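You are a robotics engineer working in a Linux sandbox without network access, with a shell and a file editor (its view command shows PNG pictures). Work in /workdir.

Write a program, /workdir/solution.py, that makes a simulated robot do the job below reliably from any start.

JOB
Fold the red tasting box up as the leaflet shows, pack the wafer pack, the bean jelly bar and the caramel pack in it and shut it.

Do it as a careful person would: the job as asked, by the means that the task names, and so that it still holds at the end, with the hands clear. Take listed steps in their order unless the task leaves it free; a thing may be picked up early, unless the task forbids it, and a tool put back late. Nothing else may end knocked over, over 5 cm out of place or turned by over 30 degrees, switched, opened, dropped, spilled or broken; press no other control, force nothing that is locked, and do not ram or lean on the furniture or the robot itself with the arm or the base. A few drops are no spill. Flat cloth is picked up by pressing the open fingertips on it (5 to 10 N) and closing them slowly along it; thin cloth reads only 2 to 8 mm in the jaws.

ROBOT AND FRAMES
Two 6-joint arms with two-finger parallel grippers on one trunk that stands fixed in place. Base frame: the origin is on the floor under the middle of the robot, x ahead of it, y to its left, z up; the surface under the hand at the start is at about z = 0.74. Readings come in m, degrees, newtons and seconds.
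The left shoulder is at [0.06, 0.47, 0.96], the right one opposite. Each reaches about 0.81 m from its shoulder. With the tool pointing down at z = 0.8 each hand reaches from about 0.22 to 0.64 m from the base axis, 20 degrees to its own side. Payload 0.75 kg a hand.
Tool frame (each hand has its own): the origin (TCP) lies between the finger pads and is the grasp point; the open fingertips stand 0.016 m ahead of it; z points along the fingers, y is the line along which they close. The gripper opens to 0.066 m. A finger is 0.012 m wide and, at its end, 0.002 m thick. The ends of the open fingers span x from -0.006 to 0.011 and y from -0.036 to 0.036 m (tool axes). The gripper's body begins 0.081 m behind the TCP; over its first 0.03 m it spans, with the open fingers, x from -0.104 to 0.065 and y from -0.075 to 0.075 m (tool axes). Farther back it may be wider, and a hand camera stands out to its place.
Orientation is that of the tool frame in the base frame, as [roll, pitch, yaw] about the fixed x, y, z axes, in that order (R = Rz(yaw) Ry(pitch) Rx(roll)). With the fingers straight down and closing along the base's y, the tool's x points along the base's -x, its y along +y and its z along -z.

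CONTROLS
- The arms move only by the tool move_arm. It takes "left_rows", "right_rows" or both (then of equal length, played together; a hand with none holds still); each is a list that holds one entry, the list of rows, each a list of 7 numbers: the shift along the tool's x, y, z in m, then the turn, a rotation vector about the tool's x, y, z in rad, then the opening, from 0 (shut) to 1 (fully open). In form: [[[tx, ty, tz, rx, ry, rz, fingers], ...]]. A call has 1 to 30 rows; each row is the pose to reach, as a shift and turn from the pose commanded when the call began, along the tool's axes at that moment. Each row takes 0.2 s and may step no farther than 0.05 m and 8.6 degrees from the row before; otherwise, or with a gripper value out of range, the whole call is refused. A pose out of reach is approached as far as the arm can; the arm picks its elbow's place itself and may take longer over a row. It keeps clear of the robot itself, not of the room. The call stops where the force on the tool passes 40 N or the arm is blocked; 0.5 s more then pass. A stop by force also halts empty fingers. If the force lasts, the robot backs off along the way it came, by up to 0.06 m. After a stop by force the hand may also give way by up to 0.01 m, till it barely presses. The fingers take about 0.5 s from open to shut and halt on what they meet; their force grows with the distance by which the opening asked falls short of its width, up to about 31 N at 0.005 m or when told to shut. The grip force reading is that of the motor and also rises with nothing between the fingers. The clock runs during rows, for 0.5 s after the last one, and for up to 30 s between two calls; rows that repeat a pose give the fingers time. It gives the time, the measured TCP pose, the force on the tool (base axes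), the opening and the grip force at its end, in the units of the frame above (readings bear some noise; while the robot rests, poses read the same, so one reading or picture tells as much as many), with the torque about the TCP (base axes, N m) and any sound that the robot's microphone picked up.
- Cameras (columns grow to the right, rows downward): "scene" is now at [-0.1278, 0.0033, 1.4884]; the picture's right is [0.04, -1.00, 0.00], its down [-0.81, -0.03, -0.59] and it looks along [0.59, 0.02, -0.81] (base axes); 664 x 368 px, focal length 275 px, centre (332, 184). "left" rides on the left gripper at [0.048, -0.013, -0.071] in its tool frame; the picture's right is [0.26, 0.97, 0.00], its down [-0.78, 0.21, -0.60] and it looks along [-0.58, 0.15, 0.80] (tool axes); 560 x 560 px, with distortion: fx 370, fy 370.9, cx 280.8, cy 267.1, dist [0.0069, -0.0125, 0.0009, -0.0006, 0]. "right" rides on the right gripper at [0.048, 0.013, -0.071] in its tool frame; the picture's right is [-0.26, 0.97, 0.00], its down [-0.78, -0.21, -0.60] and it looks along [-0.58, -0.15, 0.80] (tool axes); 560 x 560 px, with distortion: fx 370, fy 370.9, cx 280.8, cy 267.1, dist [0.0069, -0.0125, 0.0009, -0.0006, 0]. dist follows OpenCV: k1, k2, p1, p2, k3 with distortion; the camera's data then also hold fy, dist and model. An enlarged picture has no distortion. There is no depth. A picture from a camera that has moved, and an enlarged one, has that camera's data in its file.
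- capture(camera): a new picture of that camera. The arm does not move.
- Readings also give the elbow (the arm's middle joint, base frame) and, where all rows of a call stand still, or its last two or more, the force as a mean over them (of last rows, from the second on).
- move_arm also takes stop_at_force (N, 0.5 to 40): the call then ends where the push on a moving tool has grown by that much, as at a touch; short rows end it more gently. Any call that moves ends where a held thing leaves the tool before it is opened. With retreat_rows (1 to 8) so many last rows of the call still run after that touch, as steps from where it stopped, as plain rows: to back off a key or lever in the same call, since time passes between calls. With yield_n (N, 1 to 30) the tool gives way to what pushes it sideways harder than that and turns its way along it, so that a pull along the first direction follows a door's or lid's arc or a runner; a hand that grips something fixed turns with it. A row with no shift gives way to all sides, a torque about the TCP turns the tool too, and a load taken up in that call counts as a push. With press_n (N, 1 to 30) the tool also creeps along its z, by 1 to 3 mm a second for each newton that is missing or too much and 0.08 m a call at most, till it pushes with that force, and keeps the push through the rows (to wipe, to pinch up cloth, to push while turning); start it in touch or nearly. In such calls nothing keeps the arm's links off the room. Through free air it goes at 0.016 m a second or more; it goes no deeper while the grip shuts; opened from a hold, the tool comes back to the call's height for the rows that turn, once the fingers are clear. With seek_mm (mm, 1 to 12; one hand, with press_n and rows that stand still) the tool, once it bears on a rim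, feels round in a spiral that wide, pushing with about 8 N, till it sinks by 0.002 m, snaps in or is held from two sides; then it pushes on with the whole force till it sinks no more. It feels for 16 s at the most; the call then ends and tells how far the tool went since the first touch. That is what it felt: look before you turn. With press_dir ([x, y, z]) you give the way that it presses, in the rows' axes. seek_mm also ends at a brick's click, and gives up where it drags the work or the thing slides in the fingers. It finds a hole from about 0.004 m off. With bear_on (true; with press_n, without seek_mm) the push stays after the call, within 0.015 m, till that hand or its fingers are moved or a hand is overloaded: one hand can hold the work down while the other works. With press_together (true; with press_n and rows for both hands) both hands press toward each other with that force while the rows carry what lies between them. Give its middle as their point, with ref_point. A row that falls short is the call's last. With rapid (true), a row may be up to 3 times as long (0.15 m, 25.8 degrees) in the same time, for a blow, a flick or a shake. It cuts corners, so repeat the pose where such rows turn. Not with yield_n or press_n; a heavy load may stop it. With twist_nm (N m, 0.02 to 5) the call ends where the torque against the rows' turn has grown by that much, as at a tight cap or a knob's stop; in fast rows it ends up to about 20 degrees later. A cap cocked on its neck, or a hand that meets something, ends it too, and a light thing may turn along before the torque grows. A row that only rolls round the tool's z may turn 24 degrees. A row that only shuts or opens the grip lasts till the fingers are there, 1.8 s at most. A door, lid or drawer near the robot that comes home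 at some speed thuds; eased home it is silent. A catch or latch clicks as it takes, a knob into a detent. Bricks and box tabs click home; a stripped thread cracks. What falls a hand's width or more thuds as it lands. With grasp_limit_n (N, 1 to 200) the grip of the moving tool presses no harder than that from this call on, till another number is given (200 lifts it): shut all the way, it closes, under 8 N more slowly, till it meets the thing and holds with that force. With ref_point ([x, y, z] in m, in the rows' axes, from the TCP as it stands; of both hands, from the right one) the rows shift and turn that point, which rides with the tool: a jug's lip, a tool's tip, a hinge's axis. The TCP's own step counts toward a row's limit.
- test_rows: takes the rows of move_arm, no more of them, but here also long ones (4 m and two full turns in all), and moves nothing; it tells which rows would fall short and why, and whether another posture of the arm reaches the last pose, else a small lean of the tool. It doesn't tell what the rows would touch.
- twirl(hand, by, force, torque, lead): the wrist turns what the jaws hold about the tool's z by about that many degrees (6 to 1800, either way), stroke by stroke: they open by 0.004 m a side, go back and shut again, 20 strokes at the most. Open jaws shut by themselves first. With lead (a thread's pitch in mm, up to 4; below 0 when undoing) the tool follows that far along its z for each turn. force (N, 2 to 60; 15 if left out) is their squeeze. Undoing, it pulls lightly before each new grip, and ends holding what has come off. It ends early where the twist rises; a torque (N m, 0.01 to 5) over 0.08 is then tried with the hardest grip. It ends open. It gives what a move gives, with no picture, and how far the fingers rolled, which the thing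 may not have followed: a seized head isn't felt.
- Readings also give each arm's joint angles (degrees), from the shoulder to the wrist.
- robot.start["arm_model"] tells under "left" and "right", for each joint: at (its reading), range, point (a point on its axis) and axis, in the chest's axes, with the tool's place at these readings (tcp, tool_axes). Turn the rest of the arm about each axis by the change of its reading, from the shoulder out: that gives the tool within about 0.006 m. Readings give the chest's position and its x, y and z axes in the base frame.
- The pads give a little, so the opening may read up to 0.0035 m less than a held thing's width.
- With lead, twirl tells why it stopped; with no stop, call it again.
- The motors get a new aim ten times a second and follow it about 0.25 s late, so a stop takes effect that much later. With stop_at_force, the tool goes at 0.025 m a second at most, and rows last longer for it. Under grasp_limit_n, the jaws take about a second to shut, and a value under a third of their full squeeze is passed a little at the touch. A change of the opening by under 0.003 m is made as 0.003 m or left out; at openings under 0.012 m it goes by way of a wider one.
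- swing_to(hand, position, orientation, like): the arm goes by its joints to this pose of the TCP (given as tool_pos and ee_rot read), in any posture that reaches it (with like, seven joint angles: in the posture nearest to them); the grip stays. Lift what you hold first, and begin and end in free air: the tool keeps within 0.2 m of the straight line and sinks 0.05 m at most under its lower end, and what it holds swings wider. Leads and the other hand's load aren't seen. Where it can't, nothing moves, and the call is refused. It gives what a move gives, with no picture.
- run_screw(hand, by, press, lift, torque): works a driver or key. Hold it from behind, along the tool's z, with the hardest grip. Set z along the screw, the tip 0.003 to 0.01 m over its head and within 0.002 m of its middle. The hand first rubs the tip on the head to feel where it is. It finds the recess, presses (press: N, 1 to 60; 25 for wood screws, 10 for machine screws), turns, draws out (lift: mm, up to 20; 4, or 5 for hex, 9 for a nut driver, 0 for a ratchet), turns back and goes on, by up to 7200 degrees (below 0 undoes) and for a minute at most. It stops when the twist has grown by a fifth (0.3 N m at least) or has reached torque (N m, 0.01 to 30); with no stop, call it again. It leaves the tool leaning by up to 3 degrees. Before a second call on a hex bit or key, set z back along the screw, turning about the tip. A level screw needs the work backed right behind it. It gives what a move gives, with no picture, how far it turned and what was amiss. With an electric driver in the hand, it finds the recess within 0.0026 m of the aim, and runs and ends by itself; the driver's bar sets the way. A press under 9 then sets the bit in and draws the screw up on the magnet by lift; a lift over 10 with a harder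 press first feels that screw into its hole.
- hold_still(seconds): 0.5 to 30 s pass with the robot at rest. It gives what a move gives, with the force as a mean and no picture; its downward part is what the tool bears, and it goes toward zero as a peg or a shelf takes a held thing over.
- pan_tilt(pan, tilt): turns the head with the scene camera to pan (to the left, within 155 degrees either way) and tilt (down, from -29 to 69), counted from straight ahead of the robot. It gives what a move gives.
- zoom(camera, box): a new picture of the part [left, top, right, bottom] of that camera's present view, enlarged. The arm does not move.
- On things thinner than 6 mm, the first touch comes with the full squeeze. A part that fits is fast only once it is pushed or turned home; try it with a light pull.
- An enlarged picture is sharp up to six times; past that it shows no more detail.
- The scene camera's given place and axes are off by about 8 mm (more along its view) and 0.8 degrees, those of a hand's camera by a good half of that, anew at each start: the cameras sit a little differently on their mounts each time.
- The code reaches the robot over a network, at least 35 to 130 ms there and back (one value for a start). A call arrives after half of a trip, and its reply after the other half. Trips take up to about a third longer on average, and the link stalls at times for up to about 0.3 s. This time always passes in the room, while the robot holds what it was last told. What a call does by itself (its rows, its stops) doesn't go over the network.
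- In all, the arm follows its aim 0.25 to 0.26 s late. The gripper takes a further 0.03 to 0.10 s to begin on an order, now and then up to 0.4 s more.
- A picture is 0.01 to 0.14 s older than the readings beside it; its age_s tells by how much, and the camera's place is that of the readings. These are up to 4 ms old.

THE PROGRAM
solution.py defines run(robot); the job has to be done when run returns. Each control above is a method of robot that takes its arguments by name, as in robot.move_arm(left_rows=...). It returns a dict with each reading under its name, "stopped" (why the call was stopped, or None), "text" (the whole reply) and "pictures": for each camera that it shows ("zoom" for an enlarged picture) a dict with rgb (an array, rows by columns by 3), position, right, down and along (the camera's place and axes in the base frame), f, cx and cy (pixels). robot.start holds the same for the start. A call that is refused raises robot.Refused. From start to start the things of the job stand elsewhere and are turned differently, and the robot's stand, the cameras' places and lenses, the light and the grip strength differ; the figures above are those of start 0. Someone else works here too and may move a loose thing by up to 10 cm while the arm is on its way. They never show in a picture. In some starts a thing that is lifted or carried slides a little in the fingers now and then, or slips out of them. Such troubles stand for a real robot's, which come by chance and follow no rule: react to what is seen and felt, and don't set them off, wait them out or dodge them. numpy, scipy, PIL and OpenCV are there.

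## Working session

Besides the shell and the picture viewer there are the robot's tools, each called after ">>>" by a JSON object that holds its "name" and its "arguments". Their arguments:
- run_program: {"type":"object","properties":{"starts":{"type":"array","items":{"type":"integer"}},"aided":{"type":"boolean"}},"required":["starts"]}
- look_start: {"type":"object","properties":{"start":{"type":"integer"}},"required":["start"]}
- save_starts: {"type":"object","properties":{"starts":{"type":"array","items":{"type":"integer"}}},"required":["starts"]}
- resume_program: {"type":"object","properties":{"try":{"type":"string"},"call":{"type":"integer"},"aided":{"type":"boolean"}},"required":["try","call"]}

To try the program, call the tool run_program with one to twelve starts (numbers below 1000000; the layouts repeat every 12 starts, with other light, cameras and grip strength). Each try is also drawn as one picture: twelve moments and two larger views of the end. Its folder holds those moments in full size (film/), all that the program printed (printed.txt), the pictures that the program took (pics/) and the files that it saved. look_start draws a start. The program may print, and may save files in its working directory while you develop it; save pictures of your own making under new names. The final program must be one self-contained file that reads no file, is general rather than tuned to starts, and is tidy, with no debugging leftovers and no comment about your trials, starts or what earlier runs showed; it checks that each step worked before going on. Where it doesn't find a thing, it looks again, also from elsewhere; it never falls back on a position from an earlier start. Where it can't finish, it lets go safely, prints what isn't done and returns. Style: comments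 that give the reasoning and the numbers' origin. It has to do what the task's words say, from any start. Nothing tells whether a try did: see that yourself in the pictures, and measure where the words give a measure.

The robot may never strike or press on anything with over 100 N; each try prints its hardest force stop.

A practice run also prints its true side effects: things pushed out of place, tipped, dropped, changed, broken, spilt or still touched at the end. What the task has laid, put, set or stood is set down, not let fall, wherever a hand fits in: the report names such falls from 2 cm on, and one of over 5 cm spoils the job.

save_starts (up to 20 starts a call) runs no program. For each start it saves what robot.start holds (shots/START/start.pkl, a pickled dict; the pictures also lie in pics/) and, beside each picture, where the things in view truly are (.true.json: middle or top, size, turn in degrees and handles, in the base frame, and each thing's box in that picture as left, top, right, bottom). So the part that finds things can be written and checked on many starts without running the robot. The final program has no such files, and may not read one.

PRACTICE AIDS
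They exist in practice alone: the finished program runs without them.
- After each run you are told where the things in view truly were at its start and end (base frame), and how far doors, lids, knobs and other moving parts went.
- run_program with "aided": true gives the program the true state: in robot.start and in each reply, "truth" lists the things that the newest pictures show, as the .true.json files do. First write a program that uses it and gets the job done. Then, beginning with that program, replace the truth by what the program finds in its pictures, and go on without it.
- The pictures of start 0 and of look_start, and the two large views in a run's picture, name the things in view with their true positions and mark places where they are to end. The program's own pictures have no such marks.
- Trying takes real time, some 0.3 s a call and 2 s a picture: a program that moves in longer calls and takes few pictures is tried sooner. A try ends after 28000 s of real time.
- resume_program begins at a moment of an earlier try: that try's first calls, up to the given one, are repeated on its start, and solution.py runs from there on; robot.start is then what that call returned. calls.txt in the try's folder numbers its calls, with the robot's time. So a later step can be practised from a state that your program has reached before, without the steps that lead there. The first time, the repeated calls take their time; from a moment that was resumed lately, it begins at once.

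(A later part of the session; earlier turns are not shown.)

```bash
cd /workdir; ls; ls src dev; cat src/00_head.py src/10_arm.py
```

```text
__pycache__
cal1.py
cal2.pkl
cal2.py
cal3.py
cal4.py
dev
dry.py
dump.py
dv.py
geo.py
hv.py
lag.py
lag2.py
lag3.py
lag4.py
mk
mont.py
ov.py
pics
rect.npy
rect.py
runs
shots
solution.py
src
start0
sv.py
top.py
dev:
base.py
box.py
box_old.py
c0.py
c11.py
c5.py
e1.py
e10.py
e11.py
e12.py
e2.py
e3.py
e4.py
e5.py
e6.py
e7.py
e8.py
e9.py
hull.py
kin.py
lid.py
model.py
motion.py
rig.py
truth.py
x0.py
x5.py

src:
00_head.py
10_arm.py
20_box.py
30_sight.py
40_calib.py
"""Fold the red tasting box from its flat blank, pack three sweets in it and shut it.

The hands lie up to 25 mm from their readings, so they are first calibrated on the
blank itself, whose outline is known. After that every step is the same loop: park
the hands, measure the box's place and creases in the scene camera, act, measure
again, and repeat the step if it has not taken.

Lengths are in metres in the base frame and in millimetres in the box's frame.
Angles are in degrees, joint angles in radians, forces in newtons.
"""
import copy
from dataclasses import dataclass, field, replace

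import cv2
import numpy as np
from scipy import ndimage
from scipy.optimize import least_squares
from scipy.spatial.transform import Rotation

X, Y, Z = np.eye(3)
MM = 0.001
TABLE = 0.740
HANDS = ("left", "right")


class Hitch(Exception):
    """A step cannot go on: the hands withdraw, and it is tried again after a new look."""


class GiveUp(Exception):
    """The job cannot be finished."""


# ---------------------------------------------------------------- geometry

def unit(v):
    return np.asarray(v, float) / np.linalg.norm(v)


def rotation(vector):
    return cv2.Rodrigues(np.asarray(vector, float))[0]


def rotation_vector(R):
    return Rotation.from_matrix(R).as_rotvec()


def turned(axis, degrees):
    return rotation(np.asarray(axis) * np.radians(degrees))


def toward(a, b, degrees):
    """The direction a, swung by that angle toward the direction b at right angles to it."""
    return a * np.cos(np.radians(degrees)) + b * np.sin(np.radians(degrees))


def tool(z, y):
    """The tool's orientation with the fingers along z, closing as nearly as may be along y."""
    z = unit(z)
    y = unit(y - z * (y @ z))
    return np.column_stack([np.cross(y, z), y, z])


def steps(start, end, by):
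    """Crease angles on the way from start to end, at most `by` degrees apart."""
    n = 1 + int(max(abs(end[k] - start[k]) for k in end) / by)
    return [{k: start[k] + (end[k] - start[k]) * (i + 1) / n for k in end} for i in range(n)]


# ---------------------------------------------------------------- arms

# Link lengths, joint ranges and signs are those of robot.start["arm_model"].
SHOULDER = {"left": np.array([0.06, 0.47, 0.96]), "right": np.array([0.06, -0.47, 0.96])}
JOINT_SIGN = {"left": np.array([-1, 1, 1, -1, 1, -1]), "right": np.ones(6)}
UPPER_ARM, ELBOW_OFFSET, FOREARM, WRIST_TO_TCP = 0.30594, np.radians(11.31), 0.300, 0.1997
JOINT_LOW = np.radians([-175, -104, 24, -175, 0, -175])
JOINT_HIGH = np.radians([175, 67, 178, 175, 126, 175])
WRIST_TO_TOOL = np.array([[0, 0, 1.0], [0, 1, 0], [-1, 0, 0]])
TIP = 0.016         # the fingertips stand this far ahead of the TCP
FULL_GAP = 0.066
# The joints are springs with dry friction. Both are measured from how far the readings
# trail the commands; the commands are advanced by as much, and by the wanted load.
JOINT_FRICTION = np.radians([0.2, 0.68, 0.44, 0.12, 0.12, 0.18])
JOINT_STIFFNESS = np.array([60, 265, 227, 15, 37, 10.0])    # N m per radian
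# Here the hands are out of the scene camera's view and above a raised lid.
PARKING = {"left": np.array([0.30, 0.47, 1.0]), "right": np.array([0.30, -0.45, 1.0])}


def forward(hand, q):
    """The TCP, the tool's axes, and a point and the direction of each joint's axis."""
    shoulder = SHOULDER[hand]
    waist = rotation(Z * q[0])
    elbow = shoulder + UPPER_ARM * waist @ rotation(Y * (q[1] + ELBOW_OFFSET)) @ Z
    forearm = waist @ rotation(Y * (q[1] + q[2] - np.pi / 2))
    wrist = elbow + FOREARM * forearm[:, 0]
    rolled = forearm @ rotation(X * q[3])
    flange = rolled @ rotation(Y * q[4]) @ rotation(X * q[5])
    points = np.array([shoulder, shoulder, elbow, wrist, wrist, wrist])
    axes = np.array([Z, waist[:, 1], waist[:, 1], forearm[:, 0], rolled[:, 1], flange[:, 0]])
    return wrist + WRIST_TO_TCP * flange[:, 0], flange @ WRIST_TO_TOOL, points, axes


def inverse(hand, p, R):
    """The joint angles for a pose, elbow up; None if the arm is too short."""
    wrist = p - WRIST_TO_TCP * R[:, 2] - SHOULDER[hand]
    radius, distance = np.hypot(*wrist[:2]), np.linalg.norm(wrist)
    cosine = (UPPER_ARM ** 2 + distance ** 2 - FOREARM ** 2) / (2 * UPPER_ARM * distance)
    if abs(cosine) > 1:
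        return None
    waist = np.arctan2(wrist[1], wrist[0])
    upper = np.arctan2(radius, wrist[2]) - np.arccos(cosine)
    pitch = np.arctan2(UPPER_ARM * np.cos(upper) - wrist[2], radius - UPPER_ARM * np.sin(upper))
    M = (rotation(Z * waist) @ rotation(Y * pitch)).T @ R @ WRIST_TO_TOOL.T
    shoulder = upper - ELBOW_OFFSET
    return np.array([waist, shoulder, pitch - shoulder + np.pi / 2, np.arctan2(M[1, 0], -M[2, 0]),
                     np.arccos(np.clip(M[0, 0], -1, 1)), np.arctan2(M[0, 1], M[0, 2])])


def sag(hand, q):
    """How far each joint sinks under the arm's own weight (factors fitted to the readings)."""
    _, R, points, axes = forward(hand, q)
    gripper = 0.55 * R[:, 2] - 0.12 * R[:, 0]
    levers = [0 * Z, 2.55 * (points[3] - points[1]) + 0.15 * gripper,
              1.5 * (points[3] - points[2]) + 0.15 * gripper, 1.1 * gripper, 0.9 * gripper, 0.1 * R[:, 0]]
    return np.radians(np.sum(axes * np.cross(levers, -Z), axis=1))


def true_pose(hand, q, errors):
    """The tool's pose at these readings, given joint offsets and the shift and turn of the base."""
    p, R = forward(hand, q + errors[:6])[:2]
    base = rotation(errors[9:12])
    return SHOULDER[hand] + base @ (p - SHOULDER[hand]) + errors[6:9], base @ R


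@dataclass
class Pose:
    """A hand's true pose and opening, and the force that it is to exert.

    The force acts at the tip of the finger on the tool's +y or -y side, or midway (side 0).
    """
    p: np.ndarray
    R: np.ndarray
    gap: float
    side: float = 0
    force: np.ndarray = field(default_factory=lambda: np.zeros(3))

    @classmethod
    def with_tip(cls, tip, R, gap, side=0):
        return cls(tip - TIP * R[:, 2] - side * gap / 2 * R[:, 1], R, gap, side)

    def moved(self, shift):
        return replace(self, p=self.p + shift)

    def backed(self, distance):
        return self.moved(-distance * self.R[:, 2])

    def opened(self, gap):
        return replace(self, gap=gap)

    def pushing(self, force):
        return replace(self, force=force * np.ones(3))

    def rows_to(self, end, step, turn):
        """The number of rows to `end`, of at most `step` metres and `turn` degrees each."""
        angle = np.degrees(np.linalg.norm(rotation_vector(self.R.T @ end.R)))
        return 1 + int(max(np.linalg.norm(end.p - self.p) / step, angle / turn))

    def blend(self, end, share):
        def mix(a, b):
            return a + (b - a) * share
        R = self.R @ rotation(share * rotation_vector(self.R.T @ end.R))
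        return Pose(mix(self.p, end.p), R, mix(self.gap, end.gap), mix(self.side, end.side),
                    mix(self.force, end.force))


class Arm:
    """Turns true poses into the commands that take one soft arm there."""

    def __init__(self, hand):
        self.hand = hand
        self.errors = np.zeros(12)

    def restart(self, read, gap):
        """Take the pose that is read as the one commanded, as the robot does after a stop."""
        self.command = Pose(*read, gap)
        self.q = inverse(self.hand, *read)
        self.goal = Pose(*true_pose(self.hand, self.q, self.errors), gap)
        self.friction, self.load, self.trim = np.zeros((3, 6))

    def joints_for(self, pose):
        """Readings for this pose. Just out of reach, the hand leans back about its fingertips."""
        shoulder, base = SHOULDER[self.hand], rotation(self.errors[9:12])
        tip = shoulder + base.T @ (pose.p + TIP * pose.R[:, 2] - self.errors[6:9] - shoulder)
        axis = unit(np.cross(pose.R[:, 2], tip - shoulder))
        for lean in np.arange(0, 30, 0.5):
            R = base.T @ turned(axis, lean) @ pose.R
            q = inverse(self.hand, tip - TIP * R[:, 2], R)
            if q is not None:
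                q = q - self.errors[:6]
                if np.all(q > JOINT_LOW) and np.all(q < JOINT_HIGH):
                    return q
        raise Hitch(f"the {self.hand} hand cannot reach {np.round(pose.p, 2)}")

    def aim(self, pose):
        """The joint command for the next pose on the way."""
        q = self.joints_for(pose)
        p, R, points, axes = forward(self.hand, q)
        tip = p + TIP * R[:, 2] + pose.side * pose.gap / 2 * R[:, 1]
        load = np.cross(axes, tip - points) @ pose.force / JOINT_STIFFNESS
        # Friction turns round with the joint's motion, or with the change of its load.
        for change in (4 * (q - self.q), 2 * (load - self.load)):
            self.friction = np.clip(self.friction + change, -JOINT_FRICTION, JOINT_FRICTION)
        self.q, self.load, self.goal = q, load, pose
        return q - sag(self.hand, q) + self.friction + self.trim + load


class Rig:
    """Both arms, moved in true poses."""

    def __init__(self, robot):
        self.robot = robot
        self.reply = robot.start
        self.arms = {hand: Arm(hand) for hand in HANDS}
        self.restart()

    def restart(self, hands=HANDS):
        for hand in hands:
            self.arms[hand].restart(self.read(hand), self.width(hand))

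    def call(self, control, **arguments):
        try:
            reply = getattr(self.robot, control)(**arguments)
        except self.robot.Refused as refusal:
            raise Hitch(f"{control} was refused: {refusal}") from None
        if "left_tool_pos" in reply:
            self.reply = reply
        return reply

    def read(self, hand):
        angles = self.reply[hand + "_ee_rot"]
        return (np.array(self.reply[hand + "_tool_pos"]),
                Rotation.from_euler("xyz", angles, degrees=True).as_matrix())

    def joints(self, hand):
        return inverse(hand, *self.read(hand))

    def width(self, hand):
        return self.reply[hand + "_grip_width"]

    def grip_force(self, hand):
        return self.reply[hand + "_gripper_force"]

    def goal(self, hand):
        return self.arms[hand].goal

    def wait(self, seconds):
        self.call("hold_still", seconds=seconds)

    def swing(self, hand, pose):
        """Go to a pose in free air by the joints; the opening stays."""
        arm = self.arms[hand]
        arm.trim = np.zeros(6)
        try:
            q = arm.aim(pose.opened(arm.goal.gap))
            arm.command = Pose(*forward(hand, q)[:2], arm.goal.gap)
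            angles = Rotation.from_matrix(arm.command.R).as_euler("xyz", degrees=True)
            # The readings list seven joints, of which the third is fixed.
            like = np.insert(np.degrees(q * JOINT_SIGN[hand]), 2, 0)
            reply = self.call("swing_to", hand=hand, position=arm.command.p.tolist(),
                              orientation=angles.tolist(), like=like.tolist())
            if reply["stopped"]:
                raise Hitch(reply["stopped"])
        except Hitch:
            self.restart([hand])
            raise

    def move(self, left=None, right=None, step=0.025, turn=6.0, **options):
        """Take one or both hands through lists of poses (of equal length), in straight lines."""
        paths = {hand: path for hand, path in zip(HANDS, (left, right)) if path}
        saved = copy.deepcopy(self.arms)
        try:
            commands = self.plan(paths, step, turn)
        except Hitch:
            self.arms = saved
            raise
        for first in range(0, len(commands), 30):
            rows = {}
            for i, hand in enumerate(paths):
                start, part = self.arms[hand].command, [row[i] for row in commands[first:first + 30]]
                rows[hand + "_rows"] = [[[*(start.R.T @ (c.p - start.p)).tolist(),
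                                          *rotation_vector(start.R.T @ c.R).tolist(),
                                          float(np.clip(c.gap / FULL_GAP, 0, 1))] for c in part]]
                self.arms[hand].command = part[-1]
            stopped = self.call("move_arm", **rows, **options)["stopped"]
            if stopped:
                self.restart(paths)
                raise Hitch(stopped)

    def plan(self, paths, step, turn):
        arms = [self.arms[hand] for hand in paths]
        commands = [[arm.command for arm in arms]]
        for ends in zip(*paths.values()):
            starts = [arm.goal for arm in arms]
            n = max(a.rows_to(b, step, turn) for a, b in zip(starts, ends))
            for i in range(1, n + 1):
                poses = [a.blend(b, i / n) for a, b in zip(starts, ends)]
                last = commands[-1]
                row = [Pose(*forward(arm.hand, arm.aim(pose))[:2], pose.gap) for arm, pose in zip(arms, poses)]
                # A row may step by 0.05 m and 8.6 degrees, with the advance for the load.
                m = max(a.rows_to(b, 0.048, 8.4) for a, b in zip(last, row))
                commands += [[a.blend(b, j / m) for a, b in zip(last, row)] for j in range(1, m + 1)]
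        return commands[1:]

    def move_hand(self, hand, *path, **options):
        self.move(**{hand: path}, **options)

    def settle(self, hand):
        """Add what an unloaded arm still lacks of its goal to the commands that follow."""
        arm = self.arms[hand]
        arm.trim = np.clip(arm.trim + arm.q - self.joints(hand), -0.03, 0.03)

    def overhead(self, hand, pose, height):
        """A pose at that height above the given one, drawn toward the shoulder to be in reach."""
        inward = unit((SHOULDER[hand] - pose.p) * [1, 1, 0])
        return pose.moved(0.03 * inward + max(0, height - pose.p[2]) * Z).pushing(0)

    def park(self, hand, height=0.89):
        """Rise above the box, then swing to the parking place."""
        pose = self.goal(hand)
        if np.linalg.norm(pose.p - PARKING[hand]) > 0.01:
            if pose.p[2] < height - 0.005:
                self.move_hand(hand, self.overhead(hand, pose, height), step=0.03)
            self.swing(hand, Pose(PARKING[hand], tool(-Z, Y), pose.gap))
```

```bash
cd /workdir; cat src/20_box.py
```

```text
# ---------------------------------------------------------------- the box

# The blank's cutting pattern, measured on rectified pictures. Its frame has the origin in
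# the middle of the floor, v toward the lid and u across; "near" is the side at -u.
def symmetric(half):
    return half + mirrored(half)


def mirrored(outline):
    return [(-u, v) for u, v in outline[::-1]]


HALF_CARD = 1.5     # the card is 3 mm thick
SIDE = [(91.5, -78.2), (140.8, -78.2), (140.8, 78.2), (91.5, 78.2)]
BACK_EAR = [(95, 78.2), (138.8, 78.2), (138.8, 113.3), (129, 133.3), (95, 133.3)]
FRONT_EAR = [(95, -78.2), (95, -137.8), (129, -137.8), (138.8, -118.5), (138.8, -78.2)]
WING = [(87.1, 136.7), (94.6, 138), (103.5, 143.3), (111.6, 152.7), (120.5, 166.7), (128, 181),
        (128, 260.3), (87.1, 276.3)]
INNER_WALL = [(32.5, -183.8), (34.5, -186.6), (66.5, -186.6), (68.5, -183.8), (86.5, -183.8), (89, -137.5)]
SLOT = [(32, -77.7), (69, -77.7), (69, -72.7), (32, -72.7)]
# name: the panel that it hangs on, a point on the crease, the axis it folds about, its outline
PANELS = {
    "floor": (None, None, None, symmetric([(91.5, -81.5), (91.5, 81.5)])),
    "near side": ("floor", (-91.5, 0), Y, mirrored(SIDE)),
    "far side": ("floor", (91.5, 0), -Y, SIDE),
    "near back ear": ("near side", (0, 78.2), X, mirrored(BACK_EAR)),
    "far back ear": ("far side", (0, 78.2), X, BACK_EAR),
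    "near front ear": ("near side", (0, -78.2), -X, mirrored(FRONT_EAR)),
    "far front ear": ("far side", (0, -78.2), -X, FRONT_EAR),
    "front": ("floor", (0, -81.5), -X, symmetric([(93, -130.6), (93, -81.5)])),
    "rim": ("front", (0, -130.6), -X, symmetric([(89.3, -137.5), (89.3, -130.6)])),
    "inner": ("rim", (0, -137.5), -X, symmetric(INNER_WALL)),
    "back": ("floor", (0, 81.5), X, symmetric([(92, 81.5), (92, 130.6)])),
    "lid": ("back", (0, 130.6), X, symmetric([(87.4, 130.6), (87.4, 283.6)])),
    "near wing": ("lid", (-87.1, 0), Y, mirrored(WING)),
    "far wing": ("lid", (87.1, 0), -Y, WING),
    "flap": ("lid", (0, 283.6), X, symmetric([(82.3, 283.6), (70.6, 324)])),
}
CREASES = list(PANELS)[1:]


def at_rest(bent_to):
    """The angle that a crease springs back to: it yields at 12 degrees and, held for some
    seconds, keeps 63 % of the rest. An upright wall has to be bent to about 145 degrees."""
    return max(0.0, 0.63 * (bent_to - 12))


class Box:
    """The floor's pose and the angle of each crease (0 is flat)."""

    def __init__(self, x, y, yaw, angles=None):
        self.p = np.array([x, y, TABLE + HALF_CARD * MM])
        self.R = turned(Z, yaw)
        self.angles = dict(angles or dict.fromkeys(CREASES, 0.0))

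    @property
    def place(self):
        return np.array([*self.p[:2], np.degrees(np.arctan2(self.R[1, 0], self.R[0, 0]))])

    def __getitem__(self, crease):
        return self.angles[crease]

    def folded(self, angles):
        other = copy.copy(self)
        other.angles = {**self.angles, **angles}
        return other

    def tilted(self, degrees):
        """The box tipped up about the foot of its front wall."""
        other, foot, turn = self.folded({}), self.at(0, -82, -HALF_CARD), turned(self.R[:, 0], degrees)
        other.R, other.p = turn @ self.R, foot + turn @ (self.p - foot)
        return other

    def frames(self):
        """For each panel, the turn and shift that take its place in the pattern to the room."""
        frames = {"floor": (self.R, self.p)}
        for name in CREASES:
            parent, point, axis, _ = PANELS[name]
            R, p = frames[parent]
            fold, pivot = turned(axis, self.angles[name]), np.array([*point, 0]) * MM
            frames[name] = (R @ fold, p + R @ (pivot - fold @ pivot))
        return frames

    def at(self, u, v, height=0.0, panel="floor"):
        R, p = self.frames()[panel]
        return p + R @ np.array([u, v, height]) * MM

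    def distance_to(self, other):
        """How far the front or the end of the lid is from its place in the other box."""
        return max(np.linalg.norm(self.at(0, v) - other.at(0, v)) for v in (-100, 250))
```

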